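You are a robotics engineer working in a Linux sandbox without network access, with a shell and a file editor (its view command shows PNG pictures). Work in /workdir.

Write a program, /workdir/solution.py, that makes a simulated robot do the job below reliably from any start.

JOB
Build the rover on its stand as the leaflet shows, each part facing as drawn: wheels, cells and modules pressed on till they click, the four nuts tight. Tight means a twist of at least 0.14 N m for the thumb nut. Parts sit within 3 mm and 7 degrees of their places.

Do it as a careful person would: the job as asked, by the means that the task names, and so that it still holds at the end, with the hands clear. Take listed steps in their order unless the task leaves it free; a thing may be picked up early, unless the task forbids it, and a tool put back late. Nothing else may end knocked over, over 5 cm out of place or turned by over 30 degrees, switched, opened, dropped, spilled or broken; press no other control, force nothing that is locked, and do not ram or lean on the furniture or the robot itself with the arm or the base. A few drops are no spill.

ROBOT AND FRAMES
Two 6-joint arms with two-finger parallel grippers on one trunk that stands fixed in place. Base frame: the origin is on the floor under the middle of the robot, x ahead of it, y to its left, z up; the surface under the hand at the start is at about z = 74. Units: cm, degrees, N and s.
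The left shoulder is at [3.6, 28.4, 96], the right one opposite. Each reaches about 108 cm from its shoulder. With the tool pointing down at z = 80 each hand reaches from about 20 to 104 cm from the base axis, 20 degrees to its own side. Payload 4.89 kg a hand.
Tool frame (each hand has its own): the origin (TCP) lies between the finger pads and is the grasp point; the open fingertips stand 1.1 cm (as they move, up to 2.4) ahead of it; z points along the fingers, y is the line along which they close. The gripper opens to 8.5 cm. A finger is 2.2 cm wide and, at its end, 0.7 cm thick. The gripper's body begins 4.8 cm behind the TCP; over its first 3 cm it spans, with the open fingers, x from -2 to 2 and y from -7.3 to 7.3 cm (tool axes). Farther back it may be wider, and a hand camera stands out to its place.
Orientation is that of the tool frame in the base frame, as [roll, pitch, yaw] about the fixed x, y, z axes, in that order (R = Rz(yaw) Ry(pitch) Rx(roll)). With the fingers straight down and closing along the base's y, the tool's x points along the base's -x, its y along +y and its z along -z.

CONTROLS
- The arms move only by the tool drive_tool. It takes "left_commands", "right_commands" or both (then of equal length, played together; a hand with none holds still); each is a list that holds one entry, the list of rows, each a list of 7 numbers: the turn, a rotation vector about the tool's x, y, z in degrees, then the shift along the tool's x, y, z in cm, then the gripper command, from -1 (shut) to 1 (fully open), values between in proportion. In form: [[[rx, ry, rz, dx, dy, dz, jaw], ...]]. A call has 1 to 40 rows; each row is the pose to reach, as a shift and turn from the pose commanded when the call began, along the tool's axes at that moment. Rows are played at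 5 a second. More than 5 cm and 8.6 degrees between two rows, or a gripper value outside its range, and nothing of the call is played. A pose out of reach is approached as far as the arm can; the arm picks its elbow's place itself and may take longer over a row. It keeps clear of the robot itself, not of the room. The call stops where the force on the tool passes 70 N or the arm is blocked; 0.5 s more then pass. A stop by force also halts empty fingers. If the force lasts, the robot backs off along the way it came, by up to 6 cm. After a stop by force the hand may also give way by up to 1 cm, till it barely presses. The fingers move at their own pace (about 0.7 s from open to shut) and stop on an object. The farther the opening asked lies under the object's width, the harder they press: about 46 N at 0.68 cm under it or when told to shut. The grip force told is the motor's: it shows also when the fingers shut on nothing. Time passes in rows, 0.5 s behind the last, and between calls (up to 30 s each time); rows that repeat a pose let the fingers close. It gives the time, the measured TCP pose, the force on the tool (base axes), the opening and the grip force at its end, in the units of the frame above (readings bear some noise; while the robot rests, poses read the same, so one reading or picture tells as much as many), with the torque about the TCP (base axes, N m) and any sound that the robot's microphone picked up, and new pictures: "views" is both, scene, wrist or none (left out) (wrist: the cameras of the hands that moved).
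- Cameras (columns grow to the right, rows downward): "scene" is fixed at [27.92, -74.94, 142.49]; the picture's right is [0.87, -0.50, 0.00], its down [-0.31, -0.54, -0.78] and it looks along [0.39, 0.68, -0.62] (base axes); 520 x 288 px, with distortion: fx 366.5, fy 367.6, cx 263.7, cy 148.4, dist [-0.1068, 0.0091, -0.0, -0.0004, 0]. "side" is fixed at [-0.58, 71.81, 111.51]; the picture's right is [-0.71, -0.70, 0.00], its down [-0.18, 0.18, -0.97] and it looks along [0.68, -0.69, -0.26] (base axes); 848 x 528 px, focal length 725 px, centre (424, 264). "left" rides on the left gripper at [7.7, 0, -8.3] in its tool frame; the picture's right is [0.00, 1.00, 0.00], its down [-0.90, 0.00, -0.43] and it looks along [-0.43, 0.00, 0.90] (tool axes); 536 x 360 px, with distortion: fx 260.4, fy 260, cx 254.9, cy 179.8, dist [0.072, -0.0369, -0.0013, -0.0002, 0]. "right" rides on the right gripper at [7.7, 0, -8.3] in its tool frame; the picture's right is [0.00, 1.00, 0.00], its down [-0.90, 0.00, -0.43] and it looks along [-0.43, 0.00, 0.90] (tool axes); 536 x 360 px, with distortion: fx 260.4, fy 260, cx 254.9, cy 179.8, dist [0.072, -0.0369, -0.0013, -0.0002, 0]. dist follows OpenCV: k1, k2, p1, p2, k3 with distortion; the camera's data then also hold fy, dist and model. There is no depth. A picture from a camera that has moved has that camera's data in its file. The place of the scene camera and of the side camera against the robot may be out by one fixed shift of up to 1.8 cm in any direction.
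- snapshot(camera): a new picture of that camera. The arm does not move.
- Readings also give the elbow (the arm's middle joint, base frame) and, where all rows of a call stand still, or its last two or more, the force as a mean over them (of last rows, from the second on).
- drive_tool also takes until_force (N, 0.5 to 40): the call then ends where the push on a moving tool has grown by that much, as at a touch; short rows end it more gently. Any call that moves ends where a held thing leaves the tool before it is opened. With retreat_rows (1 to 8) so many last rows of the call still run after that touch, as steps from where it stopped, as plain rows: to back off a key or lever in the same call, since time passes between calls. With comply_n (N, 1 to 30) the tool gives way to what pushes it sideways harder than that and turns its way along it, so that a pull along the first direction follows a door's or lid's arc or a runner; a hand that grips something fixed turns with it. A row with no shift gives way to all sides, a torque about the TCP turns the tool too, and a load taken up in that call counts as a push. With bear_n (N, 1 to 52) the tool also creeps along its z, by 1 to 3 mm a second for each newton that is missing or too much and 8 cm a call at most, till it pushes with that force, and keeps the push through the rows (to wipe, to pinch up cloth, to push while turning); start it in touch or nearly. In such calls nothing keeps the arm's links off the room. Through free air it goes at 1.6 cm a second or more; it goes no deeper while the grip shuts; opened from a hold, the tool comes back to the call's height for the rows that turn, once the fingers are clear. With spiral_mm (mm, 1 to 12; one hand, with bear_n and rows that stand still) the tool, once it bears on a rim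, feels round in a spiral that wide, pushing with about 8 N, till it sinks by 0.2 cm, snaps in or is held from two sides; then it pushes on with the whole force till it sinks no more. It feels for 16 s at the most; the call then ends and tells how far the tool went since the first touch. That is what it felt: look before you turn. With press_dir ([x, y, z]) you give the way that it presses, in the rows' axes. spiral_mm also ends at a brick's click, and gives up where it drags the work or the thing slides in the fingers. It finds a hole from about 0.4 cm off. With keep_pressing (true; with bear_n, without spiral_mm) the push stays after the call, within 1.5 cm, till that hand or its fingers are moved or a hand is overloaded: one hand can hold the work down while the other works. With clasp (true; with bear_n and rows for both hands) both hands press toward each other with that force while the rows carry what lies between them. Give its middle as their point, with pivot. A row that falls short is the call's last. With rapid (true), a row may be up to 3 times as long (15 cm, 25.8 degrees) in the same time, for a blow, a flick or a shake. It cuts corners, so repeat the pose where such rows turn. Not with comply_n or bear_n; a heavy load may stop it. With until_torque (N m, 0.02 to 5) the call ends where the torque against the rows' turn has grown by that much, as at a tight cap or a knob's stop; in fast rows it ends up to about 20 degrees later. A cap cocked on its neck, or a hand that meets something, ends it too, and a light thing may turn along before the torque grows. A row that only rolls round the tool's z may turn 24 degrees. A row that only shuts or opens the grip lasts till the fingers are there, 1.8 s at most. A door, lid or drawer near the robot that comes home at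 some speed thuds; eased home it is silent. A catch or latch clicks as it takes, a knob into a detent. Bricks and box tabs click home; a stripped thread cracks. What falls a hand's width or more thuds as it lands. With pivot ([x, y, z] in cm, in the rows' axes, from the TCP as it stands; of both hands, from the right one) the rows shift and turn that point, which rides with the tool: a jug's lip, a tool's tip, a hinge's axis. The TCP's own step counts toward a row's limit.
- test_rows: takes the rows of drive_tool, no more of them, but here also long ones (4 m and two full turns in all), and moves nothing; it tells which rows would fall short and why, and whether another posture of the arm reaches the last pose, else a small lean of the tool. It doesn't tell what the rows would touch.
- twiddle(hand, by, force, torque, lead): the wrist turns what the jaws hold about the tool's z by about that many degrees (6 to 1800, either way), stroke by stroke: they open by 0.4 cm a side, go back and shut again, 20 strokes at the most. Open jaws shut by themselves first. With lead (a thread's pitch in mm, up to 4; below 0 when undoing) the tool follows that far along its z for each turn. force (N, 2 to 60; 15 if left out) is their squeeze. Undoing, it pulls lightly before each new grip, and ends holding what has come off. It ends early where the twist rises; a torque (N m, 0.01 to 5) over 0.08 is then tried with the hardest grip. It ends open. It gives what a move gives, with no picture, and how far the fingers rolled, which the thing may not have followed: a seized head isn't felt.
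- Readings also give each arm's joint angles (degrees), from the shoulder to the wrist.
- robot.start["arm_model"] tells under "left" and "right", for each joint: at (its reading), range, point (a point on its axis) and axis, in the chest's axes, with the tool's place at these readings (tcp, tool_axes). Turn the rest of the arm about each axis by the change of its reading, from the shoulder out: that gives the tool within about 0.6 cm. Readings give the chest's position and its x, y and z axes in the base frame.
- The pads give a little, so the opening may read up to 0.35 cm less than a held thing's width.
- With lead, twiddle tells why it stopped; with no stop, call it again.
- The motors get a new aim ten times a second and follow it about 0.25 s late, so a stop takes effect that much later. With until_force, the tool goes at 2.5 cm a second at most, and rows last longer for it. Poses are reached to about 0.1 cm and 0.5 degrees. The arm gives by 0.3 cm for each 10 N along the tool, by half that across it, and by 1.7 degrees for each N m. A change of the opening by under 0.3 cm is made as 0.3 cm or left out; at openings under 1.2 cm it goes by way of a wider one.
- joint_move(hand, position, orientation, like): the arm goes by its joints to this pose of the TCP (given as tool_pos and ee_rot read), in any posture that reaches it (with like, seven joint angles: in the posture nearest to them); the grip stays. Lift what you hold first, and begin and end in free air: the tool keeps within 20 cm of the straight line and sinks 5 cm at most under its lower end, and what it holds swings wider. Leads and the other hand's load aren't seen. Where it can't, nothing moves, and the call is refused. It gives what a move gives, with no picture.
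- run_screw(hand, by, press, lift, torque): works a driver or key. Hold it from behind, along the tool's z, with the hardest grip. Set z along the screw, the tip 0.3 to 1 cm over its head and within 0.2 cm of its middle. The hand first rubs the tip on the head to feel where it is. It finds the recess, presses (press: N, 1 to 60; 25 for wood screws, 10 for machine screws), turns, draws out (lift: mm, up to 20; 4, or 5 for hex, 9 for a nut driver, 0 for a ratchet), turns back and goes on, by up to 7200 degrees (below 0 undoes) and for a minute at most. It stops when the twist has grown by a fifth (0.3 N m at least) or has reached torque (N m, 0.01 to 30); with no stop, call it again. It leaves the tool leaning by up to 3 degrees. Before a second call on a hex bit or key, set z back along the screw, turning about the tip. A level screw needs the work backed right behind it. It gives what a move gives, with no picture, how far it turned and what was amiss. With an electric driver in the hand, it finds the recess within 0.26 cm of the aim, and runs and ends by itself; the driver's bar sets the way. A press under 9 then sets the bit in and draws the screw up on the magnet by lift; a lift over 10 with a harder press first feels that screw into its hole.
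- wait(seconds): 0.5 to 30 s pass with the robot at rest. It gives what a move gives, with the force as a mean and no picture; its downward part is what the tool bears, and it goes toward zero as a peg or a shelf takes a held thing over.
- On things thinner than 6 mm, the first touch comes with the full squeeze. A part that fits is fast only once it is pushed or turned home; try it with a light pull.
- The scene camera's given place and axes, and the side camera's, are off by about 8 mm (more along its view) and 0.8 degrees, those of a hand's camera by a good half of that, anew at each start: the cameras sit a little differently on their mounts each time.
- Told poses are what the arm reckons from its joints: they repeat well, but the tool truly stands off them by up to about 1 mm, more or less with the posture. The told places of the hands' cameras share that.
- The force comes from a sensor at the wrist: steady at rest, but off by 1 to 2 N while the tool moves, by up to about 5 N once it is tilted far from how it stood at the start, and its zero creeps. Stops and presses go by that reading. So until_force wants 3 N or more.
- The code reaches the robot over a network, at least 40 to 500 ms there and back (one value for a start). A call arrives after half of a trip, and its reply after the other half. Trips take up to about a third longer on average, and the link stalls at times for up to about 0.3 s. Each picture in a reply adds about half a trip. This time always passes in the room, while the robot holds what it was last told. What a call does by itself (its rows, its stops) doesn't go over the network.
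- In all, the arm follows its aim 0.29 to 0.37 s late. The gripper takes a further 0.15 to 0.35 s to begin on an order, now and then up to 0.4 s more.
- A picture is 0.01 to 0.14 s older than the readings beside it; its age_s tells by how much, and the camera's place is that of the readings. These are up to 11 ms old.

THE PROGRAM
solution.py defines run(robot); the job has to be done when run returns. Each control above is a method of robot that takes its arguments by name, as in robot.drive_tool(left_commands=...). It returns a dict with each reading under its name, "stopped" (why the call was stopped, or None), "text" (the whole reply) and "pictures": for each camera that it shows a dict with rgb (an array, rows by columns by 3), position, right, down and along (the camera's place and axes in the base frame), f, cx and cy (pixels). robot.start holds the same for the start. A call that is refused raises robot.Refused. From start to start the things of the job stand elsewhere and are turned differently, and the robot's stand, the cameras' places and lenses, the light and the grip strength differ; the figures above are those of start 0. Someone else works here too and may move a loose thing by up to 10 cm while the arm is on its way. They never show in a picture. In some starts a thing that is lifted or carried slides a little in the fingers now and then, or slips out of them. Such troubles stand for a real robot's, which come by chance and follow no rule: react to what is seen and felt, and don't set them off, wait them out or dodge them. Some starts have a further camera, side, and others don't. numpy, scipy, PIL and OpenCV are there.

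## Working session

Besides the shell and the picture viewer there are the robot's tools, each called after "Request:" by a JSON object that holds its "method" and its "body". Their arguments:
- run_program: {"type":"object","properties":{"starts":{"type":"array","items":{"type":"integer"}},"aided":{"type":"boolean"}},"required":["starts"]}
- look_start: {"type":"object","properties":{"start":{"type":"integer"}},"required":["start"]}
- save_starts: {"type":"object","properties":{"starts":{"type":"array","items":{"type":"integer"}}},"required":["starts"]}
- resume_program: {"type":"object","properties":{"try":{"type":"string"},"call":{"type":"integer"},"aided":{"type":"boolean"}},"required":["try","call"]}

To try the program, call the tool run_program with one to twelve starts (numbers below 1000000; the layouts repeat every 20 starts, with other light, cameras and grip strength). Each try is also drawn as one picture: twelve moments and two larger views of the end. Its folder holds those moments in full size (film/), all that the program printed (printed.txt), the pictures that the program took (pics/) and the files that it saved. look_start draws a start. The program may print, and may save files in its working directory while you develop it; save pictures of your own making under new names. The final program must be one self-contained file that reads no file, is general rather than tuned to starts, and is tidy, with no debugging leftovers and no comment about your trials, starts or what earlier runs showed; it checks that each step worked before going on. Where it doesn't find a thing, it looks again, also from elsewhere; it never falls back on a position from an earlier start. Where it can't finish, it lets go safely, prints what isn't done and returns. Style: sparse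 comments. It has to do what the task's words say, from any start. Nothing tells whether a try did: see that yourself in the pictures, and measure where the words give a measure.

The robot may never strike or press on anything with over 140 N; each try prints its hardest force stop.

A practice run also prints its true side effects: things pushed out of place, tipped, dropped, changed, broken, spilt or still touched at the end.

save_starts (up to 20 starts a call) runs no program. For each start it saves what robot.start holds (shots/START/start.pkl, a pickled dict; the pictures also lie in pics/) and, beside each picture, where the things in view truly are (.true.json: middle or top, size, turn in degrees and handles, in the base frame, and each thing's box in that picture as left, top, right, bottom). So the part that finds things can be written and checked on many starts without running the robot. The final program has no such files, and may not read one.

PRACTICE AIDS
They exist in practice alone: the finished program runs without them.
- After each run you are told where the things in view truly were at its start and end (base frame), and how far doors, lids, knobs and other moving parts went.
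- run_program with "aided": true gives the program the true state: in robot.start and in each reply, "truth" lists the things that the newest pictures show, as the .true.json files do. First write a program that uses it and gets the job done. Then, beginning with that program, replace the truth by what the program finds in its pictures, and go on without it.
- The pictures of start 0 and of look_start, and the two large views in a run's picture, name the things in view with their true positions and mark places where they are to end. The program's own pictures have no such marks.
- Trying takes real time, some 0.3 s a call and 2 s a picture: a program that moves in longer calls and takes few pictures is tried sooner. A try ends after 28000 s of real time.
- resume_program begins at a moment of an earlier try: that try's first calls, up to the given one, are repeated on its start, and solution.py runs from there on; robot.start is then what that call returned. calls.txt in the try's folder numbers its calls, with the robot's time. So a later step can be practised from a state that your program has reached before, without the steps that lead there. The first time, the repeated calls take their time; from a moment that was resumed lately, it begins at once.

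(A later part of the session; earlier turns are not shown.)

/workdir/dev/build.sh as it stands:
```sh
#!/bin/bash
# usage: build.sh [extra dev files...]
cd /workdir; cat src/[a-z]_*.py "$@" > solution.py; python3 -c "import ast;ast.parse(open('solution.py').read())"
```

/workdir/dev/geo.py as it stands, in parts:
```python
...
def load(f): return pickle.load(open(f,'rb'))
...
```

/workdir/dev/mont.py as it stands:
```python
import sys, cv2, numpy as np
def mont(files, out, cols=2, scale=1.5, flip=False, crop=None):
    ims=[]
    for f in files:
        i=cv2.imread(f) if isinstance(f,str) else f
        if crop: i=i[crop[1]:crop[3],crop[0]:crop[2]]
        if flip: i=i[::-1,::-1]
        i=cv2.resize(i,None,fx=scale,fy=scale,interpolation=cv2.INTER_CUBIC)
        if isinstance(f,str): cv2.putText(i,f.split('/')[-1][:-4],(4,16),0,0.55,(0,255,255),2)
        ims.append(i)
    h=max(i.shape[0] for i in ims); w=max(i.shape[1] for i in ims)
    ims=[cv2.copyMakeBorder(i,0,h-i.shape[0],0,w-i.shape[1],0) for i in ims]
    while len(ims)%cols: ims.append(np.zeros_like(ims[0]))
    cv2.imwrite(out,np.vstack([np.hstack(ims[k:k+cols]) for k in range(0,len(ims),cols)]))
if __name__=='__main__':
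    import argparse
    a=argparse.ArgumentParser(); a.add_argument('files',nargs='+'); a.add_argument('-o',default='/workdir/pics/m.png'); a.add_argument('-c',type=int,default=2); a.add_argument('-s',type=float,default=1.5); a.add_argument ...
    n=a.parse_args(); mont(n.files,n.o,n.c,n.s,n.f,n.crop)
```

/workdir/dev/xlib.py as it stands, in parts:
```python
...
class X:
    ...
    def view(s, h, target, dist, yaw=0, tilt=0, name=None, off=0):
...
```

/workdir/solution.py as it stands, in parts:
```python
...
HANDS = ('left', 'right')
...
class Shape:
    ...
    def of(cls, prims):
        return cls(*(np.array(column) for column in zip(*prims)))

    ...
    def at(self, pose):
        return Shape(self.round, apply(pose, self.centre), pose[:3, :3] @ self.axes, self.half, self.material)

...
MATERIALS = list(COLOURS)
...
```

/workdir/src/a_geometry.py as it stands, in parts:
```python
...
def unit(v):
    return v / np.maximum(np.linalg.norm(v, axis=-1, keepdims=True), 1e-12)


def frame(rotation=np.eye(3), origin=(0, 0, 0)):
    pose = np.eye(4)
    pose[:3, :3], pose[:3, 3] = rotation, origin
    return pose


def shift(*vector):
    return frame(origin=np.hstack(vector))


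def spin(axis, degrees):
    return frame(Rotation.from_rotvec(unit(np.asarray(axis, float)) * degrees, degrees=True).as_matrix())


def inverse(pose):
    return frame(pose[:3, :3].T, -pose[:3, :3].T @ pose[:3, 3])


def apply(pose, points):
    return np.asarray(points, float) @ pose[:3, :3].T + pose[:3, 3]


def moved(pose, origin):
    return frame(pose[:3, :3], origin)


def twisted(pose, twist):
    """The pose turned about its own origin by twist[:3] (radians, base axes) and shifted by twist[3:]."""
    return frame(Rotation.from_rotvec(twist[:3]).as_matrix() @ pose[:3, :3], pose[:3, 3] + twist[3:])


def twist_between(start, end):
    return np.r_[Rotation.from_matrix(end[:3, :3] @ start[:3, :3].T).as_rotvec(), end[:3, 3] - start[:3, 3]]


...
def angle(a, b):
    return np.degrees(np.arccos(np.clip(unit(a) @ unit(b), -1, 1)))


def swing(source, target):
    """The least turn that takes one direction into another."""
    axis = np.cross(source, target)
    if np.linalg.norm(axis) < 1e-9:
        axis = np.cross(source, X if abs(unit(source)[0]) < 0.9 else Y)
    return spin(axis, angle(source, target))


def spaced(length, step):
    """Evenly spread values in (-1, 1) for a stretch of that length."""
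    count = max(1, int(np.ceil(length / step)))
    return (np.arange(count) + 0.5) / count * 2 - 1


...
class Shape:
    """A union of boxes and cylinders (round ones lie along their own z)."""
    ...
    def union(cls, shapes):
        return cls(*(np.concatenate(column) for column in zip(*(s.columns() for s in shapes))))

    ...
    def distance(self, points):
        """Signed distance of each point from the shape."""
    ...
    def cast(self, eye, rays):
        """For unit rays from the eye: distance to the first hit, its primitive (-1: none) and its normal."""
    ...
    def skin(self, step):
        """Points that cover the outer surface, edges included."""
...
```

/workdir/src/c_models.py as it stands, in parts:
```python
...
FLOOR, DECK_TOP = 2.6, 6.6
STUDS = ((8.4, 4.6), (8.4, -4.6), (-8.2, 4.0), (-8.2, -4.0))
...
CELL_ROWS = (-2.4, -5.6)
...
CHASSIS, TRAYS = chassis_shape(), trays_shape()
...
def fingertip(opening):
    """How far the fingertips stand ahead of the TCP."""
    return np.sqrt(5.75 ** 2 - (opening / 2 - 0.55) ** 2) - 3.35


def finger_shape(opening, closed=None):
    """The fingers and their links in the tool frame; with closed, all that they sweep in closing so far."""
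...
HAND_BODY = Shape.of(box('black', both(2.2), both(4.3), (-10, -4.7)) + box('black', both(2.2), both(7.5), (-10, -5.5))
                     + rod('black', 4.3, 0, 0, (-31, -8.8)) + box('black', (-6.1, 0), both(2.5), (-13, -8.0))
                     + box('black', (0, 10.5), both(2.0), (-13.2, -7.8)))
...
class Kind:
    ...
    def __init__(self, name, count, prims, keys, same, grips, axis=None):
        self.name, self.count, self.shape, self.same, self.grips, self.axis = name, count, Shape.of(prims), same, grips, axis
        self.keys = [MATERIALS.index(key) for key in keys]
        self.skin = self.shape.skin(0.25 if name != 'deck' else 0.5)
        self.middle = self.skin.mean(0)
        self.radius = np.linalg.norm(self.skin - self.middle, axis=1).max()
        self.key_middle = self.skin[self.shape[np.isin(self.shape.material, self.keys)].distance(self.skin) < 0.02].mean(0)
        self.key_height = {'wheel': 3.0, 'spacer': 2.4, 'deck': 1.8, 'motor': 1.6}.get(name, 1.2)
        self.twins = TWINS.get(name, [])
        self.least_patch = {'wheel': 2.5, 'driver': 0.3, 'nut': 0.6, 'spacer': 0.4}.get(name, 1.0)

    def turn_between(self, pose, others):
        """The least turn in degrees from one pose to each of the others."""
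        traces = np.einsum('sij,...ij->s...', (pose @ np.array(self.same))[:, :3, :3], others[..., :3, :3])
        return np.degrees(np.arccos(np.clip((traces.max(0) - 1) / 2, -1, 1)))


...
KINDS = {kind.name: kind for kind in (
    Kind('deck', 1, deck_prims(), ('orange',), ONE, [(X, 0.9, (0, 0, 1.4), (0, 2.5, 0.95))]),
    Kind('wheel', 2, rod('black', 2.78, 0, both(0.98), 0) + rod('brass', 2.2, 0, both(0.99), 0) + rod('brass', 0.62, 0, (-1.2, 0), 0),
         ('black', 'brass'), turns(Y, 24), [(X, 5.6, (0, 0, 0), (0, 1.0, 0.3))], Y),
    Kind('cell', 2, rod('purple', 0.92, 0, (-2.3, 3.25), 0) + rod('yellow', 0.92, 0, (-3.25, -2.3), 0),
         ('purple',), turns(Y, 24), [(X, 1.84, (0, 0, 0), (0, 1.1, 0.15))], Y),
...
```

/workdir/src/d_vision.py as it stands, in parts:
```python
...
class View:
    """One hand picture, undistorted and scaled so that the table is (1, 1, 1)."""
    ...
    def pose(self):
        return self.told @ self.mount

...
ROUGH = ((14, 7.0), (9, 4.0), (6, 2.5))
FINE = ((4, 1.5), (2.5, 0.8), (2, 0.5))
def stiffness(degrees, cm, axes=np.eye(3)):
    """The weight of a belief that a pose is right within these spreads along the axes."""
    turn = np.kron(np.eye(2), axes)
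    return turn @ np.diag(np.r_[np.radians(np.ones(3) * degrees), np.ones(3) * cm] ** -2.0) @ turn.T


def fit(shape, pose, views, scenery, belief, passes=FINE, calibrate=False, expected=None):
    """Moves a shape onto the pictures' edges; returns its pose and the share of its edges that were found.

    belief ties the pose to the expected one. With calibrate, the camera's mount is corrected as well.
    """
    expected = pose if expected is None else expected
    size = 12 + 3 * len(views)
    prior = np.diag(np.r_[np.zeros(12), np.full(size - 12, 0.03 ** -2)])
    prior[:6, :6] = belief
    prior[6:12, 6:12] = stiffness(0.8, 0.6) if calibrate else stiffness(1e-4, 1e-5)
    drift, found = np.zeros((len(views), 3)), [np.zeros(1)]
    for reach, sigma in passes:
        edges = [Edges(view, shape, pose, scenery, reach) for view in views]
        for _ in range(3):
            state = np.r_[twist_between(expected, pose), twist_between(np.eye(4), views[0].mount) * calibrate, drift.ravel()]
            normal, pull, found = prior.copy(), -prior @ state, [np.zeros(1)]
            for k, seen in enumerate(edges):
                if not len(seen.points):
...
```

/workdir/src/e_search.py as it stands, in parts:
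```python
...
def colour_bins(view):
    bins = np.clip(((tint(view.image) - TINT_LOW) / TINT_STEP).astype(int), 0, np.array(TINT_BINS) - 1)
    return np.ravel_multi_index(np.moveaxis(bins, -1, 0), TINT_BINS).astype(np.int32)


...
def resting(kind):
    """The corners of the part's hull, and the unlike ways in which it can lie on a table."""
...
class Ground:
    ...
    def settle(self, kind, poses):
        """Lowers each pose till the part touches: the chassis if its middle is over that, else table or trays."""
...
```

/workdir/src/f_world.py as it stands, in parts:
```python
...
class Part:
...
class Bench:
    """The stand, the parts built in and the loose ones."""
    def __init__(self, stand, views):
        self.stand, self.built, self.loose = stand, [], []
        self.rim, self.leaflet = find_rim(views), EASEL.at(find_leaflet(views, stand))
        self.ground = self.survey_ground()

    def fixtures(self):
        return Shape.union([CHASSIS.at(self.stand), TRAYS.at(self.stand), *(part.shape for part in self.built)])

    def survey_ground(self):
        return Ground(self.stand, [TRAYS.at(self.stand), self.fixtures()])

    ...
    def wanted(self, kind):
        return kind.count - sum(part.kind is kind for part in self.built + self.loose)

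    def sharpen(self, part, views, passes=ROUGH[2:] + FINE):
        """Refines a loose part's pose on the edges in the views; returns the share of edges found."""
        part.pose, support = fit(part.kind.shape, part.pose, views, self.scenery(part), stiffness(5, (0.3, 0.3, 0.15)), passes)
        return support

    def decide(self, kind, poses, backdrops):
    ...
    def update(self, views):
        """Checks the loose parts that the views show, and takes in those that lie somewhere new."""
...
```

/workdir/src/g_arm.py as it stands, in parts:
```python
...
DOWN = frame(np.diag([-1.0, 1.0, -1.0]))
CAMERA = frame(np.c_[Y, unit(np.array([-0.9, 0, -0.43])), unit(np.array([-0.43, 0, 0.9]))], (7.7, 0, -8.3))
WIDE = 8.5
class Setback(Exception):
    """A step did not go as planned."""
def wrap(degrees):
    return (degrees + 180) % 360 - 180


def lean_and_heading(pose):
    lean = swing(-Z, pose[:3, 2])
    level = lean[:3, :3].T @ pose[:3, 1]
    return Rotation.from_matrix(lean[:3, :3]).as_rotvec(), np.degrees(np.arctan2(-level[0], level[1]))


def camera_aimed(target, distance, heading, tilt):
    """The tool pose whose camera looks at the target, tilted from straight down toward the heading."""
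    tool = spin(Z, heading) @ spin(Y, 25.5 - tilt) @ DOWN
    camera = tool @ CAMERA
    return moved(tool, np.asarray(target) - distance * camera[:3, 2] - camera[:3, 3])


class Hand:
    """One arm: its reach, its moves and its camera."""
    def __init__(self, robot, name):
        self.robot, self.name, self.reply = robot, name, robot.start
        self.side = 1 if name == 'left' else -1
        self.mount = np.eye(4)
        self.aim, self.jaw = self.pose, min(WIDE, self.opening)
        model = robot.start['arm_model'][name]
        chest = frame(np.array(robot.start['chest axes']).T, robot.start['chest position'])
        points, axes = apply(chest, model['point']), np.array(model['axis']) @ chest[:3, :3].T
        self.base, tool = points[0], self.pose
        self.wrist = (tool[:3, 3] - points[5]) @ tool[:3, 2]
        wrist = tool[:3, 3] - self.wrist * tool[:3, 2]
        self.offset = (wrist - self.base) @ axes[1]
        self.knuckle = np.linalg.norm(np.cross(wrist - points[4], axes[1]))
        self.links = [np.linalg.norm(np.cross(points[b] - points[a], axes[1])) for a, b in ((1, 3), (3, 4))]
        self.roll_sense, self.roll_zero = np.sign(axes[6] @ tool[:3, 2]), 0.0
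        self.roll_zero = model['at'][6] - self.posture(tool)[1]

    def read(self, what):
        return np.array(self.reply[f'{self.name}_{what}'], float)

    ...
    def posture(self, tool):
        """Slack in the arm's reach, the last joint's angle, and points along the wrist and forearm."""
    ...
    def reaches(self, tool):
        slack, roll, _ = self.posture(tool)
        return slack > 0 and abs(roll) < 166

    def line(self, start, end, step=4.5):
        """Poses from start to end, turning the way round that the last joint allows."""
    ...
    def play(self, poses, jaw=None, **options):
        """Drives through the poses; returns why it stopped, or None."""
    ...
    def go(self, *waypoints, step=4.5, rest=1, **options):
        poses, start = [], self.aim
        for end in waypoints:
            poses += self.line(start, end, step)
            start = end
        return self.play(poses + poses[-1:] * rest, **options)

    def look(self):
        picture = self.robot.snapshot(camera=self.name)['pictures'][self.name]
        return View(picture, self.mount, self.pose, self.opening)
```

```bash
cd /workdir
cat > src/h_plan.py <<'E'


# ---------------------------------------------------------------- planning

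FIXTURE_SKIN = np.vstack([CHASSIS.skin(0.3), TRAYS.skin(0.4)])
HAND_SKIN = HAND_BODY.skin(2.5)
PLAY = 0.45


def near_box(points, low, high):
    return points[np.all((points > low) & (points < high), axis=1)]


@functools.cache
def fingers(opening, closed):
    shape = finger_shape(opening, closed)
    return shape, shape.points(np.arange(len(shape)).repeat(8), np.tile(list(itertools.product((-1, 1), repeat=3)), (len(shape), 1)))


class Room:
    """Points on everything that the hands keep clear of."""

    def __init__(self, bench, without=()):
        parts = [part for part in bench.built + bench.loose if part not in without]
        self.leaflet, self.wall = bench.leaflet, bench.rim[1][0]
        self.points = np.vstack([apply(bench.stand, FIXTURE_SKIN), bench.leaflet_skin,
                                 *(apply(part.pose, part.kind.skin) for part in parts)])
        self.tree = cKDTree(self.points)

    def clearance(self, tool, opening, closed=None):
        """How much room the fingers have; the hand's body has to have half a centimetre more."""
        shape, corners = fingers(round(opening, 2), closed)
        local = apply(inverse(tool), self.points)
        body = apply(tool, HAND_SKIN)
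        gaps = [apply(tool, corners)[:, 2].min() - TABLE, body[:, 2].min() - TABLE - 0.5, self.wall - body[:, 0].max(), 2.0]
        for solid, points, extra in ((shape, near_box(local, (-4, -9.5, -8), (4, 9.5, 4.5)), 0),
                                     (HAND_BODY, near_box(local, (-8.5, -10, -33), (13, 10, -2.3)), 0.5)):
            if len(points):
                gaps.append(solid.distance(points).min() - extra)
        return min(gaps)

    def admits(self, hand, tool):
        """Whether the arm reaches the pose with its links clear."""
        slack, roll, links = hand.posture(tool)
        return (slack > 0 and abs(roll) < 162 and links[:, 2].min() > TABLE + 11 and links[:, 0].max() < self.wall - 4
                and self.leaflet.distance(links).min() > 7)

    def room_for(self, points):
        return min(self.tree.query(points, distance_upper_bound=5)[0].min(), 5)


@functools.cache
def grasps(kind):
    """Tool poses in the part's frame, with the width gripped and a cost for how little the pads cover."""
    found = []
    for axis, width, middle, half in kind.grips:
        face = np.array(middle) + np.array(list(itertools.product(spaced(7, 1), repeat=3))) * half
        across = Z if axis is not Z else X
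        for sign, degrees in itertools.product((1, -1), range(0, 360, 15)):
            ahead = apply(spin(axis, degrees), -across)
            turn = np.c_[np.cross(sign * axis, ahead), sign * axis, ahead]
            extent = np.abs(ahead) @ half
            for depth, aside in itertools.product(np.arange(extent + 0.3, min(0.1, 0.7 - extent), -0.2 - extent / 10), kind.asides):
                tool = frame(turn, middle + turn @ (aside, 0, depth - fingertip(width)))
                x, _, z = apply(inverse(tool), face).T
                cover = np.mean((np.abs(x) < 1.15) & (z < fingertip(width) - 0.15))
                own = apply(inverse(tool), kind.skin)
                if cover > 0.3 and fingers(width + 0.2, None)[0].distance(own).min() > 0 and own[:, 2].min() > -4.2:
                    found.append((tool, width, 2 * (1 - cover) ** 2 + 0.3 * abs(aside) + 0.1 * abs(depth - extent)))
    return [np.array(column) for column in zip(*found)]


def way_out(tool):
    """Upward, but along the pads."""
    return unit(Z - tool[2, 1] * tool[:3, 1])


class Stop:
    """A pose in which a part lies or is to lie, and how each grasp suits it."""

    def __init__(self, kind, pose, room, entry=None, most_tilt=63):
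        self.kind, self.pose, self.room, self.entry = kind, pose, room, entry
        self.tools = pose @ np.array(kind.same)[:, None] @ grasps(kind)[0]
        tilt = np.degrees(np.arccos(np.clip(-self.tools[..., 2, 2], -1, 1)))
        sideways = np.degrees(np.arcsin(np.abs(self.tools[..., 2, 1]).clip(0, 1)))
        self.guess = np.where((tilt < most_tilt) & (sideways < 33), tilt / 100 + (tilt / 60) ** 2 + sideways / 25, np.inf)
        self.costs, self.gaps = {}, {}

    def gap(self, same, grasp):
        if (same, grasp) not in self.gaps:
            tool, width = self.tools[same, grasp], grasps(self.kind)[1][grasp]
            tools = [tool] + [shift(way_out(tool) * rise) @ tool for rise in (1.5, 4)]
            if self.entry is not None:
                tools.append(shift(self.entry) @ tool)
            least = 2.0
            for tool in tools:
                least = min(least, self.room.clearance(tool, width + PLAY, width)) if least > 0.08 else least
            self.gaps[same, grasp] = least
        return self.gaps[same, grasp]

    def cost(self, hand, grasp):
        """The cost of the grasp here, and the tool's pose."""
        if (hand.name, grasp) not in self.costs:
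            best = np.inf, None
            for same in np.argsort(self.guess[:, grasp]):
                tool, cost = self.tools[same, grasp], self.guess[same, grasp]
                if cost >= best[0]:
                    break
                slack, roll, _ = hand.posture(tool)
                cost += (roll / 200) ** 2 + max(0, 1 - slack / 6)
                if cost < best[0] and self.room.admits(hand, tool) and hand.reaches(shift(0, 0, 9) @ tool) and self.gap(same, grasp) > 0.08:
                    best = min(best, (cost + 4 * max(0, 0.35 - self.gap(same, grasp)), tool), key=lambda option: option[0])
            self.costs[hand.name, grasp] = best
        return self.costs[hand.name, grasp]


class Hop:
    """One carry of a part: the hand, the tool's poses at both ends and the width gripped."""

    def __init__(self, cost, hand=None, start=None, end=None, width=None, stop=None):
        self.cost, self.hand, self.start, self.end, self.width, self.stop = cost, hand, start, end, width, stop


def best_hop(hands, source, target):
    _, widths, costs = grasps(source.kind)
    bounds = costs + source.guess.min(0) + target.guess.min(0)
    best = Hop(np.inf)
    for grasp, hand in itertools.product(np.argsort(bounds), hands):
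        if bounds[grasp] >= best.cost - 0.1:
            break
        cost, end = target.cost(hand, grasp)
        if cost < np.inf:
            more, start = source.cost(hand, grasp)
            if costs[grasp] + cost + more < best.cost:
                best = Hop(costs[grasp] + cost + more, hand, start, end, widths[grasp], target)
    return best
E
python3 - <<'E'
s=open('/workdir/src/c_models.py').read()
s=s.replace("""        self.twins =""","""        self.asides = (0, -0.4, 0.4) if name in ('sonar', 'radio', 'driver', 'motor') else (0,)
        self.twins =""")
s=s.replace("""    def turn_between(""","""    def squared(self, pose):
        \"\"\"A round part's pose, turned about its axis so that its x lies level.\"\"\"
        if self.axis is None:
            return pose
        axis = pose[:3, :3] @ self.axis
        level = unit(np.cross(axis, Z)) if abs(axis[2]) < 0.98 else unit(X - axis[0] * axis)
        return pose @ spin(self.axis, np.degrees(np.arctan2(np.cross(pose[:3, 0], level) @ axis, pose[:3, 0] @ level)))

    def turn_between(""")
s+='''


def placed(x, y, z, turn=np.eye(4)):
    return shift(x, y, z) @ turn


SOCKETS = DECK_TOP + 0.8
STEPS = (('motor', [placed(3.6, 4.6, 3.75), placed(3.6, -4.6, 3.75, spin(X, 180))]),
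         ('wheel', [placed(1.5, 7.4, 3.8), placed(1.5, -7.4, 3.8, spin(Z, 180))]),
         ('cell', [placed(x, 0, 3.66) for x in CELL_ROWS]),
         ('spacer', [placed(x, y, FLOOR + 1.8) for x, y in STUDS]),
         ('deck', [placed(0, 0, DECK_TOP)]),
         ('nut', [placed(x, y, DECK_TOP) for x, y in STUDS]),
         ('board', [placed(4.8, 0, SOCKETS)]),
         ('driver', [placed(5.4, 0.9, SOCKETS + 1.66)]),
         ('sonar', [placed(-7.6, 0, SOCKETS)]),
         ('radio', [placed(-4.2, 3.0, SOCKETS)]))
SLOTS = {'board': (7.2, -17.3), 'radio': (-0.6, -23.7), 'sonar': (-0.6, -16.9), 'driver': (7.2, -23.9)}
'''
open('/workdir/src/c_models.py','w').write(s)
s=open('/workdir/src/f_world.py').read()
s=s.replace("""        self.ground = self.survey_ground()

    def fix""","""        self.leaflet_skin, self.ground = self.leaflet.skin(1.0), self.survey_ground()

    def fix""")
s=s.replace("""(0.3, 0.3, 0.15)), passes)
""","""(0.3, 0.3, 0.15)), passes)
        part.pose = part.kind.squared(part.pose)
""")
open('/workdir/src/f_world.py','w').write(s)
E
cat >> dev/off.py <<'E'
class FakeRobot:
    def __init__(self,s): self.start=pickle.load(open(f'/workdir/shots/{s}/start.pkl','rb'))
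def loadbench(s,file='det.pkl'):
    stand,rim,leaf,parts=pickle.load(open('/workdir/dev/'+file,'rb'))[s]
    b=Bench.__new__(Bench); b.stand,b.rim,b.leaflet,b.built=stand,rim,Shape(*leaf),[]; b.leaflet_skin=b.leaflet.skin(1.0); b.ground=b.survey_ground()
    b.loose=[Part(KINDS[n],KINDS[n].squared(p)) for n,p in parts]; return b
E
cd dev; cat > t11.py <<'E'
from off import *
t=time.time(); print({k.name:len(grasps(k)[0]) for k in KINDS.values()},time.time()-t)
for s in map(int,sys.argv[1:]):
    b=loadbench(s); R=FakeRobot(s); H=[Hand(R,n) for n in HANDS]; line=[]; t=time.time()
    for name,goals in STEPS:
        k=KINDS[name]
        for g in goals:
            g=b.stand@g; opts=[]
            for p in b.loose:
                if p.kind is k:
                    room=Room(b,[p]); opts.append((best_hop(H,Stop(k,p.pose,room),Stop(k,g,room,most_tilt=3 if name=='nut' else 63)),p))
            if not opts: continue
            h,p=min(opts,key=lambda o:o[0].cost); b.loose.remove(p); b.built.append(Part(k,g))
            line.append('%s %s'%(name,'NONE' if h.hand is None else '%s%.1f(%d/%d)'%(h.hand.name[0],h.cost,angle(h.start[:3,2],-Z),angle(h.end[:3,2],-Z))))
    print(s,round(time.time()-t,1),', '.join(line))
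E
export OMP_NUM_THREADS=1 OPENBLAS_NUM_THREADS=1; (python3 t11.py 0 1 2 3 7 > /tmp/a.txt 2>&1 &  python3 t11.py 9 12 13 16 19 > /tmp/b.txt 2>&1; wait); cat /tmp/a.txt /tmp/b.txt
```

```text
{'deck': 56, 'wheel': 232, 'cell': 224, 'sonar': 688, 'radio': 756, 'board': 488, 'motor': 652, 'nut': 140, 'spacer': 252, 'driver': 1348} 1.5586025714874268
0 17.1 motor l1.0(3/0), motor l0.9(1/0), wheel l0.4(0/0), wheel l0.4(0/0), cell l0.3(0/0), cell l1.4(1/14), spacer l0.7(3/0), deck r0.9(0/0), nut l0.8(5/0), nut r0.6(2/0), nut NONE, nut NONE, board l0.2(0/0), driver NONE, sonar l3.0(45/45), radio r4.6(59/30)
1 209.0 motor NONE, motor NONE, wheel l0.4(0/0), wheel l1.5(35/30), cell l0.6(1/0), cell l2.6(15/14), spacer r3.4(52/30), spacer l1.6(42/14), spacer NONE, spacer l1.7(23/45), deck r1.1(0/0), nut r0.5(5/0), nut l0.5(1/0), nut r0.5(3/0), nut NONE, board l0.2(0/0), driver NONE, sonar NONE, radio NONE
2 131.3 motor l0.9(0/0), motor NONE, wheel r0.2(0/0), wheel r0.4(0/0), cell l0.3(1/0), cell l1.3(3/14), spacer l0.6(2/0), spacer l1.0(15/14), spacer l1.2(25/0), spacer l1.9(22/45), deck r1.0(0/0), nut r0.6(10/0), nut r0.8(1/0), nut NONE, nut NONE, board l0.2(0/0), driver NONE, sonar l2.9(45/45), radio l3.7(29/59)
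Traceback (most recent call last):
  File "/workdir/dev/t11.py", line 4, in <module>
    b=loadbench(s); R=FakeRobot(s); H=[Hand(R,n) for n in HANDS]; line=[]; t=time.time()
  File "/workdir/dev/off.py", line 37, in loadbench
    stand,rim,leaf,parts=pickle.load(open('/workdir/dev/'+file,'rb'))[s]
                         ~~~~~~~~~~~~~~~~~~~~~~~~~~~~~~~~~~~~~~~~~~~~^^^
KeyError: 3
{'deck': 56, 'wheel': 232, 'cell': 224, 'sonar': 688, 'radio': 756, 'board': 488, 'motor': 652, 'nut': 140, 'spacer': 252, 'driver': 1348} 1.551494836807251
9 63.4 motor l0.8(0/0), motor r0.9(0/0), wheel r0.2(0/0), wheel l0.2(0/0), cell l0.3(3/0), cell l1.1(1/14), spacer l0.5(0/0), spacer r0.5(1/0), spacer l0.1(1/0), spacer r0.1(1/0), deck r1.0(0/0), nut r0.4(2/0), nut r0.4(1/0), nut r0.6(9/0), nut r2.1(37/0), board r0.8(20/0), driver NONE, sonar NONE, radio r3.4(45/45)
12 67.5 motor l0.9(0/0), motor r0.9(0/0), wheel l0.2(0/0), wheel r0.2(0/0), cell r0.3(1/0), cell l1.4(2/14), spacer l0.5(1/0), spacer l0.5(1/0), spacer r0.2(1/0), spacer r0.2(3/0), deck r1.1(0/0), nut r0.5(2/0), nut r0.6(2/0), nut r0.8(4/0), board l0.9(15/14), driver NONE, sonar NONE, radio l3.5(28/59)
13 58.9 motor l0.9(0/0), motor r0.9(1/0), wheel l0.4(0/0), wheel r0.3(0/0), cell l0.3(1/0), cell l1.3(3/14), spacer l0.5(0/0), spacer l0.5(1/0), spacer l0.1(0/0), spacer l0.2(0/0), deck r1.1(0/0), nut l0.3(1/0), nut l0.4(3/0), nut l0.5(4/0), nut l0.6(2/0), board r1.1(9/0), driver r4.3(37/45), sonar l2.5(44/45), radio r4.1(59/29)
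16 53.0 motor l1.0(3/0), motor r0.9(0/0), wheel l0.3(0/0), wheel l0.4(0/0), cell l0.3(1/0), cell l1.3(1/14), spacer l0.5(0/0), spacer l0.5(0/0), spacer l0.1(0/0), spacer l0.1(0/0), deck r0.9(0/0), nut l0.4(1/0), nut l0.6(1/0), nut r0.4(2/0), nut r0.5(6/0), board NONE, driver r4.5(35/45), sonar NONE, radio NONE
19 64.1 motor r1.1(4/0), motor r0.8(0/0), wheel l0.2(0/0), wheel r0.2(0/0), cell l0.2(1/0), cell NONE, spacer l0.5(0/0), spacer l0.5(0/0), spacer l0.1(1/0), spacer r0.1(0/0), deck r1.0(0/0), nut l0.5(2/0), nut r0.4(1/0), nut r0.4(1/0), nut r1.1(27/0), board l0.8(0/0), driver r3.4(48/29), sonar NONE, radio r3.9(60/30)
```

```bash
cd /workdir && cat > src/i_moves.py <<'E'


# ---------------------------------------------------------------- looking and moving about

PLATE = CHASSIS[(CHASSIS.material == MATERIALS.index('red')) & (CHASSIS.centre[:, 2] < FLOOR)]


def spot_chassis(view):
    """The stand's rough pose from the largest red patch, or None."""
    red = (LIKELIHOOD[:, MATERIALS.index('red')] > np.maximum(LIKELIHOOD_BEST - 0.1, 0))[colour_bins(view)]
    count, labels, stats, _ = cv2.connectedComponentsWithStats(cv2.morphologyEx(red.astype(np.uint8), cv2.MORPH_CLOSE, np.ones((7, 7))))
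    if count < 2 or stats[1:, 4].max() < 1500:
        return None
    rays, eye = view.rays(np.argwhere(labels == 1 + stats[1:, 4].argmax())[:, ::-1]), view.pose[:3, 3]
    spots = (eye + rays * (TABLE + FLOOR - eye[2]) / rays[:, 2:])[:, :2]
    middle, sides, turn = cv2.minAreaRect(spots.astype(np.float32))
    if not (10.5 < min(sides) < 15 and 17 < max(sides) < 23):
        return None
    return shift(*middle, TABLE) @ spin(Z, (turn + (0 if sides[0] > sides[1] else 90) + 90) % 180 - 90)


class Worker:
    """The two hands at the bench: looks, travels and parks."""

    def __init__(self, robot):
        self.hands = [Hand(robot, name) for name in HANDS]
        self.bench = None

    def settle_in(self):
        """Finds the stand, corrects the cameras' mounts on it and maps the table."""
        for hand in self.hands:
            hand.go(hand.park, jaw=WIDE)
        stand = None
        for hand, x, y in ((self.hands[0], 50, 8), (self.hands[0], 45, 24), (self.hands[1], 50, -8), (self.hands[1], 45, -24)):
            if stand is None:
                self.park_other(hand)
                hand.go(moved(DOWN, (x, y, 108)))
                stand = spot_chassis(hand.look())
        if stand is None:
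            raise Setback('the chassis is not in sight')
        views, belief = [], stiffness((0.1, 0.1, 5), (2, 2, 0.1))
        for hand in self.hands:
            self.park_other(hand)
            own = []
            for distance, heading, tilt in ((27, 0, 18), (26, 40, 25), (27, -40, 12), (26, -50, 35), (24, -90, 30)):
                pose = camera_aimed(apply(stand, (0, 0, 3)), distance, hand.side * heading, tilt)
                if hand.reaches(pose):
                    hand.go(pose)
                    own.append(hand.look())
            for x, y in ((-11, 16), (-11, 40)):
                pose = camera_aimed(apply(stand, (x, hand.side * y, 0)), 33, 0, 15)
                if hand.reaches(pose):
                    hand.go(pose)
                    own.append(hand.look())
            rough = fit(PLATE, stand, own[:-2], [], belief, ROUGH, True)[0]
            hand.stand, support = fit(Shape.union([CHASSIS, TRAYS]), rough, own, [], belief, FINE, True, stand)
            if support < 0.3:
                raise Setback('the chassis does not look as in the leaflet')
            stand, views = hand.stand, views + own
        self.bench = Bench(twisted(stand, twist_between(stand, self.hands[0].stand) / 2), views)
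        self.bench.update(views + self.sweep(((13, 18), (13, 42)), 0))

    def sweep(self, places, heading):
        """Pictures of the table at these places to both sides of the stand."""
        views = []
        for hand in sorted(self.hands, key=lambda hand: gap(hand.aim, hand.park)[0], reverse=True):
            room = Room(self.bench)
            for x, y in places:
                poses = (camera_aimed(apply(self.bench.stand, (x, hand.side * y, 0)), 33, hand.side * heading, tilt) for tilt in (15, 25, 35))
                pose = next((pose for pose in poses if room.admits(hand, pose) and room.clearance(pose, WIDE) > 1.5), None)
                if pose is not None:
                    self.travel(hand, pose, jaw=WIDE)
                    views.append(hand.look())
        return views

    def park_other(self, hand):
        for other in self.hands:
            if other is not hand and gap(other.aim, other.park)[0] > 1:
                if self.bench is None:
                    other.go(moved(other.aim, (*other.aim[:2, 3], other.park[2, 3])), other.park)
                else:
                    other.play(self.path(other, other.park) + [other.park])

    def path(self, hand, end, opening=WIDE, load=None):
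        """Poses that lead to the end by way of a height at which all is clear; load: points held, in the tool's frame."""
        room, start = Room(self.bench), hand.aim
        load = np.zeros((0, 3)) if load is None else load[::len(load) // 150 + 1]
        lowest = np.vstack([fingers(round(opening, 2), None)[1], HAND_SKIN, load])

        def clear(tool):
            return (apply(tool, lowest)[:, 2].min() > TABLE + 6.5 and room.clearance(tool, opening) > 1
                    and (not len(load) or room.room_for(apply(tool, load)) > 1) and room.admits(hand, tool))

        for pull, height in itertools.product((0, 8, 16), np.maximum(start[2, 3], end[2, 3]) + np.array([0, 2.5, 5, 8, 12, 17, 23])):
            over = [moved(pose, (*pose[:2, 3], height)) for pose in (start, end)]
            vias = [over[0], *([shift(-pull, 0, 0) @ pose for pose in over] if pull else []), over[1]]
            across = [pose for a, b in zip(vias, vias[1:]) for pose in hand.line(a, b)]
            if all(clear(pose) for pose in across):
                return hand.line(start, over[0]) * int(height > start[2, 3] + 0.1) + across + hand.line(over[1], end)
        raise Setback('there is no clear way')

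    def travel(self, hand, end, jaw=None, load=None):
        self.park_other(hand)
        stopped = hand.play(self.path(hand, end, max(hand.opening, jaw or 0), load) + [end], jaw)
        if stopped or gap(hand.pose, end)[0] > 0.6:
            raise Setback(f'the arm stopped on its way ({stopped})')

    def viewpoints(self, hand, target, heading, room, scenery):
        """Tool poses for close pictures of a point from unlike sides, the last about at the heading."""
        def viewpoint(turn):
            for distance, tilt in itertools.product((17.5, 20, 23, 27), (25, 15, 35)):
                pose = camera_aimed(target, distance, heading + turn, tilt)
                eye = apply(pose, CAMERA[:3, 3])
                if (room.admits(hand, pose) and pose[2, 3] > TABLE + 8.2 and room.clearance(pose, WIDE) > 1.2
                        and scenery.cast(eye, unit(target - eye)[None])[0][0] > distance - 0.5):
                    return pose
            return None

        chosen = []
        for turn in (0, 80, -80, 40, -40, 120, -120, 160, -160):
            if len(chosen) < 2 and all(abs(wrap(turn - other)) > 65 for other, _ in chosen):
                pose = viewpoint(turn)
                if pose is not None:
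                    chosen.append((turn, pose))
        return [pose for _, pose in chosen[::-1]]

    def close_look(self, hand, part, heading):
        """Close pictures of a part."""
        scenery = Shape.union(self.bench.scenery(part))
        views = []
        for pose in self.viewpoints(hand, part.middle + 0.4 * Z, heading, Room(self.bench), scenery):
            self.travel(hand, pose, jaw=WIDE)
            views.append(hand.look())
        return views
E
python3 - <<'E'
s=open('/workdir/src/g_arm.py').read()
s=s.replace("""        self.mount = np.eye(4)
""","""        self.mount, self.stand = np.eye(4), None
        self.park = moved(DOWN, (42, 58 * self.side, 108))
""")
open('/workdir/src/g_arm.py','w').write(s)
s=open('/workdir/src/d_vision.py').read()
s=s.replace("stiffness(0.8, 0.6) if","stiffness(0.7, (0.5, 0.5, 0.9)) if")
open('/workdir/src/d_vision.py','w').write(s)
E
cat > dev/rec.py <<'E'


# ---- development recorder
import pickle as _pickle, time as _time, copyreg as _copyreg, io as _io, traceback as _tb
np.set_printoptions(precision=3, suppress=True, linewidth=190)
_N = {'views': 0, 'calls': 0, 't0': _time.time()}
_LOG = open('log.txt', 'w', buffering=1)
def log(*a):
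    print('[%d %.0fs]' % (_N['calls'], _time.time() - _N['t0']), *a, file=_LOG)
def show(p): return '%s %s' % (p[:3, 3].round(3), Rotation.from_matrix(p[:3, :3]).as_euler('xyz', degrees=True).round(2))
def dtw(a, b):
    t = twist_between(a, b); return 'd%s r%s' % (t[3:].round(3), np.degrees(t[:3]).round(2))
def _look(self):
    r = self.robot.snapshot(camera=self.name); picture = r['pictures'][self.name]; _N['calls'] += 1
    d = dict(picture); d['reading'] = {k: v for k, v in self.reply.items() if k not in ('pictures', 'arm_model')}; d['hand'] = self.name; d['mount'] = self.mount.copy()
    v = View(picture, self.mount, self.pose, self.opening); v.name = 'v%03d' % _N['views']; _N['views'] += 1
    _pickle.dump(d, open(v.name + '.pkl', 'wb')); log('look', self.name, v.name)
    return v
Hand.look = _look
def _call(self, control, **arguments):
    self.reply = r = getattr(self.robot, control)(**arguments); _N['calls'] += 1
    rows = arguments.get(self.name + '_commands'); opts = {k: v for k, v in arguments.items() if not k.endswith('_commands')}
    extra = [l for l in r['text'].split('\n') if not any(l.startswith(p) for p in ('left_', 'right_', 't:', 'chest'))]
    log('  ', self.name[0], control, len(rows[0]) if rows else '', opts or '', 't%.0f' % r['t'], self.read('tool_pos'), 'F', self.read('force').round(1), 'T', self.read('wrist_torque').round(2), 'w', self.opening, 'g', self.read('grip_force'), ' | '.join(extra)[:400])
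    return r
Hand.call = _call
class _P(_pickle.Pickler):
    def persistent_id(self, o):
        if isinstance(o, Kind): return 'kind:' + o.name
        if o is _N.get('robot'): return 'robot'
        if isinstance(o, type) and globals().get(o.__name__) is o and o.__module__ == __name__: return 'class:' + o.__name__
class _U(_pickle.Unpickler):
    def persistent_load(self, i):
        return _N['robot'] if i == 'robot' else KINDS[i[5:]] if i.startswith('kind:') else globals()[i[6:]]
def save(state, tag=''):
    _P(open('state%04d.pk' % _N['calls'], 'wb')).dump((state, _N['calls'], _N['views'])); log('SAVED', _N['calls'], tag)
def load(path):
    state, _N['calls'], _N['views'] = _U(open(path, 'rb')).load(); return state
E
cat > dev/p1.py <<'E'
def run(robot):
    _N['robot']=robot
    w=Worker(robot); w.settle_in(); save(w,'survey')
    for h in w.hands: log(h.name,show(h.stand),dtw(np.eye(4),h.mount))
    for p in w.bench.loose: log(p.kind.name,show(p.pose),np.round(p.rate,2))
    print('missing',[k.name for k in KINDS.values() if w.bench.wanted(k)>0])
    h=w.hands[0]; base=moved(DOWN,apply(w.bench.stand,(-5,5,15)))
    w.travel(h,base)
    for i in range(6):
        tgt=shift(np.random.randn(3)*2)@base@spin(np.random.randn(3),10); h.go(tgt); log('err',dtw(tgt,h.pose))
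        for k in range(2):
            h.play([twisted(h.aim,twist_between(h.pose,tgt))]*2); log('   corr',dtw(tgt,h.pose))
E
dev/build.sh dev/rec.py dev/p1.py
```

```text
(no output)
```

Request:
{"method": "run_program", "body": {"starts": [13]}}

```text
start 13: the program ran to its end; ended at 132 s after 61 calls; force stops 0; side effects: none; picture: runs/008_start13/film.png
truly, at the start (base frame, cm): rover motor middle [50.3, 12.4, 75.2], turned -26.0 degrees; rover motor middle [53.3, -9.5, 75.2], turned 171.0 degrees; deck spacer middle [64.0, 34.6, 75.8], turned 73.0 degrees; deck spacer middle [74.7, 26.2, 75.8], turned 90.0 degrees; deck spacer middle [70.8, 31.1, 75.8], turned 80.0 degrees; deck spacer middle [51.9, 22.9, 75.8], turned 105.0 degrees; rover deck middle [65.5, -37.5, 75.4], turned -72.0 degrees; rover wheel middle [51.2, 31.4, 77.2], turned 0.0 degrees; rover wheel middle [51.2, -15.4, 77.2], turned 180.0 degrees; rover cell middle [58.8, 40.2, 74.9], turned -75.0 degrees; rover cell middle [77.7, 35.9, 74.9], turned -165.0 degrees; thumb nut middle [59.8, -3.1, 74.6], turned 81.0 degrees; thumb nut middle [47.3, 3.7, 74.6], turned -102.0 degrees; thumb nut middle [54.5, -4.6, 74.6], turned 173.0 degrees; thumb nut middle [47.4, -20.5, 74.6], turned -83.0 degrees; control board middle [77.0, -12.9, 75.4], turned 37.0 degrees
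truly, at the end (base frame, cm): rover motor middle [50.3, 12.4, 75.2], turned -26.0 degrees; rover motor middle [53.3, -9.5, 75.2], turned 171.0 degrees; deck spacer middle [64.0, 34.6, 75.8], turned 73.0 degrees; deck spacer middle [74.7, 26.2, 75.8], turned 90.0 degrees; deck spacer middle [70.8, 31.1, 75.8], turned 80.0 degrees; deck spacer middle [51.9, 22.9, 75.8], turned 105.0 degrees; rover deck middle [65.5, -37.5, 75.4], turned -72.0 degrees; rover wheel middle [51.2, 31.4, 77.2], turned 0.0 degrees; rover wheel middle [51.2, -15.4, 77.2], turned 180.0 degrees; rover cell middle [58.8, 40.2, 74.9], turned -75.0 degrees; rover cell middle [77.7, 35.9, 74.9], turned -165.0 degrees; thumb nut middle [59.8, -3.1, 74.6], turned 81.0 degrees; thumb nut middle [47.3, 3.7, 74.6], turned -102.0 degrees; thumb nut middle [54.5, -4.6, 74.6], turned 173.0 degrees; thumb nut middle [47.4, -20.5, 74.6], turned -83.0 degrees; control board middle [77.0, -12.9, 75.4], turned 37.0 degrees
missing []
```

```bash
cd /workdir/runs/008_start13; grep -v 'look\|drive_tool' log.txt; grep drive_tool log.txt | tail -2; tail -3 calls.txt
```

```text
[42 73s] SAVED 42 survey
[42 73s] left [64.987  8.028 74.02 ] [ 0.03  0.04 -0.03] d[-0.35   0.05  -0.092] r[ 0.41  0.15 -0.32]
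[42 73s] right [64.971  8.07  74.031] [0.06 0.01 0.02] d[0.495 0.212 0.659] r[0.18 0.28 0.01]
[42 73s] deck [ 65.487 -37.378  74.431] [ 0.03 -0.07 17.91] [2.82 0.6  0.68]
[42 73s] wheel [51.198 31.55  77.293] [   0.51    0.   -179.66] [2.4  0.51 0.98]
[42 73s] wheel [ 51.195 -15.415  77.21 ] [ 0.52 -0.   -0.21] [2.28 0.5  0.98]
[42 73s] motor [53.305 -8.723 75.097] [178.63  -0.18  -0.99] [2.82 0.47 0.93]
[42 73s] motor [49.778 11.815 75.196] [  0.72  -0.56 -33.98] [2.63 0.43 0.89]
[42 73s] board [ 76.864 -12.828  74.995] [  7.41  -5.61 126.05] [2.45 0.48 0.4 ]
[42 73s] cell [77.701 35.924 74.843] [ -2.91   0.   -74.52] [2.7  0.51 0.57]
[42 73s] cell [58.655 40.261 75.003] [ 1.79  0.   15.17] [2.83 0.48 0.46]
[42 73s] sonar [46.336 -5.806 75.166] [-51.11 -89.36  30.99] [2.64 0.56 0.54]
[42 73s] radio [ 53.577 -21.433  74.951] [ 54.99 -89.11 111.68] [2.34 0.54 0.53]
[42 73s] spacer [70.802 31.157 75.835] [ 0.55 -0.49 -0.  ] [2.62 0.54 0.  ]
[42 73s] spacer [64.055 34.7   75.825] [ 0.19 -0.48 -0.  ] [2.6  0.49 0.  ]
[42 73s] spacer [74.692 26.213 75.82 ] [ 0.22 -0.44 -0.  ] [2.55 0.56 0.  ]
[42 73s] nut [59.851 -2.999 74.057] [ 1.46 -3.94 -0.1 ] [2.5  0.48 0.89]
[42 73s] nut [54.44  -4.478 74.161] [-1.45  0.63 -0.02] [2.41 0.53 0.72]
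[42 73s] nut [47.282  3.752 73.943] [-0.42 -1.03  0.01] [2.53 0.47 0.82]
[42 73s] spacer [51.881 22.998 75.836] [ 0.88 -0.07 -0.  ] [2.17 0.51 0.  ]
[42 73s] nut [ 47.371 -20.464  74.085] [-0.61 -0.44  0.  ] [1.93 0.51 0.65]
[42 73s] driver [ 73.23  -25.802  74.823] [-16.06  80.49  26.59] [2.21 0.43 0.5 ]
[44 83s] err d[0.025 0.04  0.076] r[-0.08 -0.01  0.16]
[45 84s]    corr d[-0.065 -0.02  -0.044] r[-0.07  0.09  0.16]
[46 85s]    corr d[ 0.025  0.02  -0.054] r[-0.07  0.09 -0.34]
[47 85s] err d[-0.023 -0.003  0.02 ] r[ 0.02  0.01 -0.03]
[48 86s]    corr d[-0.023  0.007  0.01 ] r[ 0.   -0.09 -0.03]
[49 87s]    corr d[-0.023  0.007  0.01 ] r[ 0.   -0.09 -0.03]
[50 88s] err d[-0.005  0.027  0.006] r[ 0.05  0.18 -0.06]
[51 88s]    corr d[-0.005  0.037  0.016] r[ 0.05  0.18 -0.16]
[52 89s]    corr d[ 0.005 -0.013 -0.004] r[-0.08 -0.25  0.25]
[53 90s] err d[ 0.014 -0.002  0.071] r[ 0.17 -0.05  0.16]
[54 91s]    corr d[ 0.014  0.018 -0.039] r[ 0.17 -0.05 -0.24]
[55 91s]    corr d[-0.006  0.008 -0.039] r[-0.44  0.13  0.24]
[56 92s] err d[-0.01   0.058  0.067] r[-0.1  -0.11  0.02]
[57 93s]    corr d[-0.02  -0.062 -0.043] r[-0.1  -0.01  0.02]
[58 94s]    corr d[ 0.02   0.058 -0.043] r[0.4  0.16 0.01]
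[59 95s] err d[-0.062  0.047  0.022] r[-0.18 -0.    0.06]
[60 96s]    corr d[ 0.008 -0.023  0.042] r[-0.18 -0.1   0.06]
[61 96s]    corr d[ 0.018 -0.043 -0.068] r[ 0.31  0.21 -0.01]
[60 96s]    l drive_tool 2  t131 [64.47 13.16 89.17] F [0.2 0.1 0.7] T [0.02 0.01 0.  ] w 8.53 g 0.1 left joints allow a turn about the tool's z of: [180.0, -160.0]
[61 96s]    l drive_tool 2  t132 [64.48 13.14 89.06] F [0.5 0.5 1.1] T [-0.03  0.06  0.02] w 8.53 g 0.0 left joints allow a turn about the tool's z of: [180.0, -160.0]
59 129.2 s drive_tool
60 130.8 s drive_tool
61 132.2 s drive_tool
```

```bash
cd /workdir && cat > dev/px.py <<'E'
def resume(robot, path):
    _N['robot']=robot; w=load(path)
    for h in w.hands: h.reply=robot.start
    return w
def squeezed(kind, inhand, width):
    """in-hand pose once the pads have centred it"""
    axis,_,middle,_=min(kind.grips,key=lambda g:abs(g[1]-width))
    poses=[inhand@s for s in kind.same]; p=max(poses,key=lambda p:abs((p[:3,:3]@axis)[1]))
    a=p[:3,:3]@axis; m=apply(p,middle); q=swing(a,Y*np.sign(a[1]))@moved(p,(0,0,0))
    return moved(q,m*(1,0,1)-apply(q,middle))
def handfit(w,h,kind,inhand,view=None,loose=True):
    view=view or h.look(); T=view.tool
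    bel=stiffness((0.4,4,0.4),(0.15,0.03,0.15),T[:3,:3])
    p,q=fit(kind.shape,T@inhand,[view],w.bench.scenery(),bel,((9,4),(6,2.5))+FINE)
    got=inverse(T)@p; log('handfit',dtw(inhand,got),round(q,2)); return got,view
def pick(w,name,goal,hands=None,choose=None,most_tilt=4):
    k=KINDS[name]; b=w.bench; opts=[]
    def plan(p,hands):
        room=Room(b,[p]); return best_hop(hands,Stop(k,p.pose,room),Stop(k,goal,Room(b,[p]+b.built),most_tilt=most_tilt))
    ps=[p for p in b.loose if p.kind is k]; ps=choose(ps) if choose else ps
    hop,part=min(((plan(p,hands or w.hands),p) for p in ps),key=lambda o:o[0].cost); h=hop.hand
    views=w.close_look(h,part,lean_and_heading(hop.start)[1]); old=part.pose.copy()
    b.update(views); part=min((p for p in b.loose if p.kind is k),key=lambda p:gap(p.pose,old)[0])
    q=w.bench.sharpen(part,views); log('close fit',name,dtw(old,part.pose),show(part.pose),round(q,2))
    if name in('motor','wheel','cell','spacer','nut','deck'):
        rest=min((swing(part.pose[:3,:3]@r[2,:3],Z) for r in [r@s for r in resting(k)[1] for s in k.same]),key=lambda t:gap(t,np.eye(4))[1])
        p=moved(rest@part.pose,part.pose[:3,3]); p=b.ground.settle(k,p[None])[0] if name!='wheel' else p
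        part.pose,q=fit(k.shape,p,views,b.scenery(part),stiffness((0.2,0.2,5),(0.3,0.3,0.04)),FINE); part.pose=k.squared(part.pose); log('rest fit',show(part.pose),round(q,2),'settled z',p[2,3])
    hop=plan(part,[h]); log('hop',h.name,round(hop.cost,2),show(hop.start),'->',show(hop.end))
    up=way_out(hop.start)
    w.travel(h,shift(up*4.5)@hop.start,jaw=hop.width+1.0)
    st=h.go(hop.start,step=0.5,until_force=6); log('at grasp',st,dtw(hop.start,h.pose))
    before=h.pose; h.play([h.aim]*3,jaw=max(0,hop.width-0.9))
    inhand=squeezed(k,inverse(before)@part.pose,hop.width); log('inhand',show(inhand),'moved',dtw(before,h.pose))
    b.loose.remove(part); handfit(w,h,k,inhand)
    h.go(shift(up*3)@h.aim,step=1)
    got,_=handfit(w,h,k,inhand)
    return h,k,hop,inhand
def hover(w,h,k,hop,inhand,goal,entry):
    s=min(k.same,key=lambda s:gap(goal@s@inverse(inhand),hop.end)[1]); goal=goal@s
    end=goal@inverse(inhand)
    w.travel(h,shift(entry)@end,load=apply(inhand,k.skin))
    got,v=handfit(w,h,k,inhand)
    b=w.bench; p,q=fit(b.fixtures().at(inverse(b.stand)),b.stand,[v],[k.shape.at(v.tool@got),*[x.shape for x in b.loose]],stiffness(0.15,0.06)); log('stand refit',dtw(b.stand,p),round(q,2))
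    return end,got,p
def creep(h,end,step=0.15,force=6):
    st=h.go(end,step=step,until_force=force); log('creep',st,dtw(end,h.pose)); return st
def release(w,h,k,hop,goal,up=5):
    h.play([h.aim]*3,jaw=hop.width+0.5); h.go(shift(way_out(h.aim)*up)@h.aim,step=1.0); w.bench.built.append(Part(k,goal))
def check(w,h,k,goal):
    part=w.bench.built.pop(); views=w.close_look(h,part,lean_and_heading(h.aim)[1])
    st,_=fit(CHASSIS,w.bench.stand,views,[part.shape]+[p.shape for p in w.bench.built],stiffness(0.15,0.06))
    p,q=fit(k.shape,goal,views,w.bench.scenery(),stiffness(5,0.4),ROUGH[1:]+FINE); log('CHECK',k.name,show(inverse(st)@p),round(q,2),'stand',dtw(w.bench.stand,st)); w.bench.built.append(part)
E
cat > dev/p2.py <<'E'
def run(robot):
    w=resume(robot,'/workdir/runs/008_start13/state0042.pk')
    for p in w.bench.loose:
        if p.kind.name=='wheel' and (p.pose[1,1]>0)!=(p.pose[1,3]>w.bench.stand[1,3]): p.pose=p.pose@spin(Z,180)
    for g in STEPS[0][1]:
        goal=w.bench.stand@g
        h,k,hop,inhand=pick(w,'motor',goal)
        end,got,st=hover(w,h,k,hop,inhand,goal,Z*2.6)
        creep(h,shift(0,0,-0.3)@end); h.look()
        release(w,h,k,hop,goal); check(w,h,k,goal); save(w)
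E
dev/build.sh dev/rec.py dev/px.py dev/p2.py
```

```text
(no output)
```

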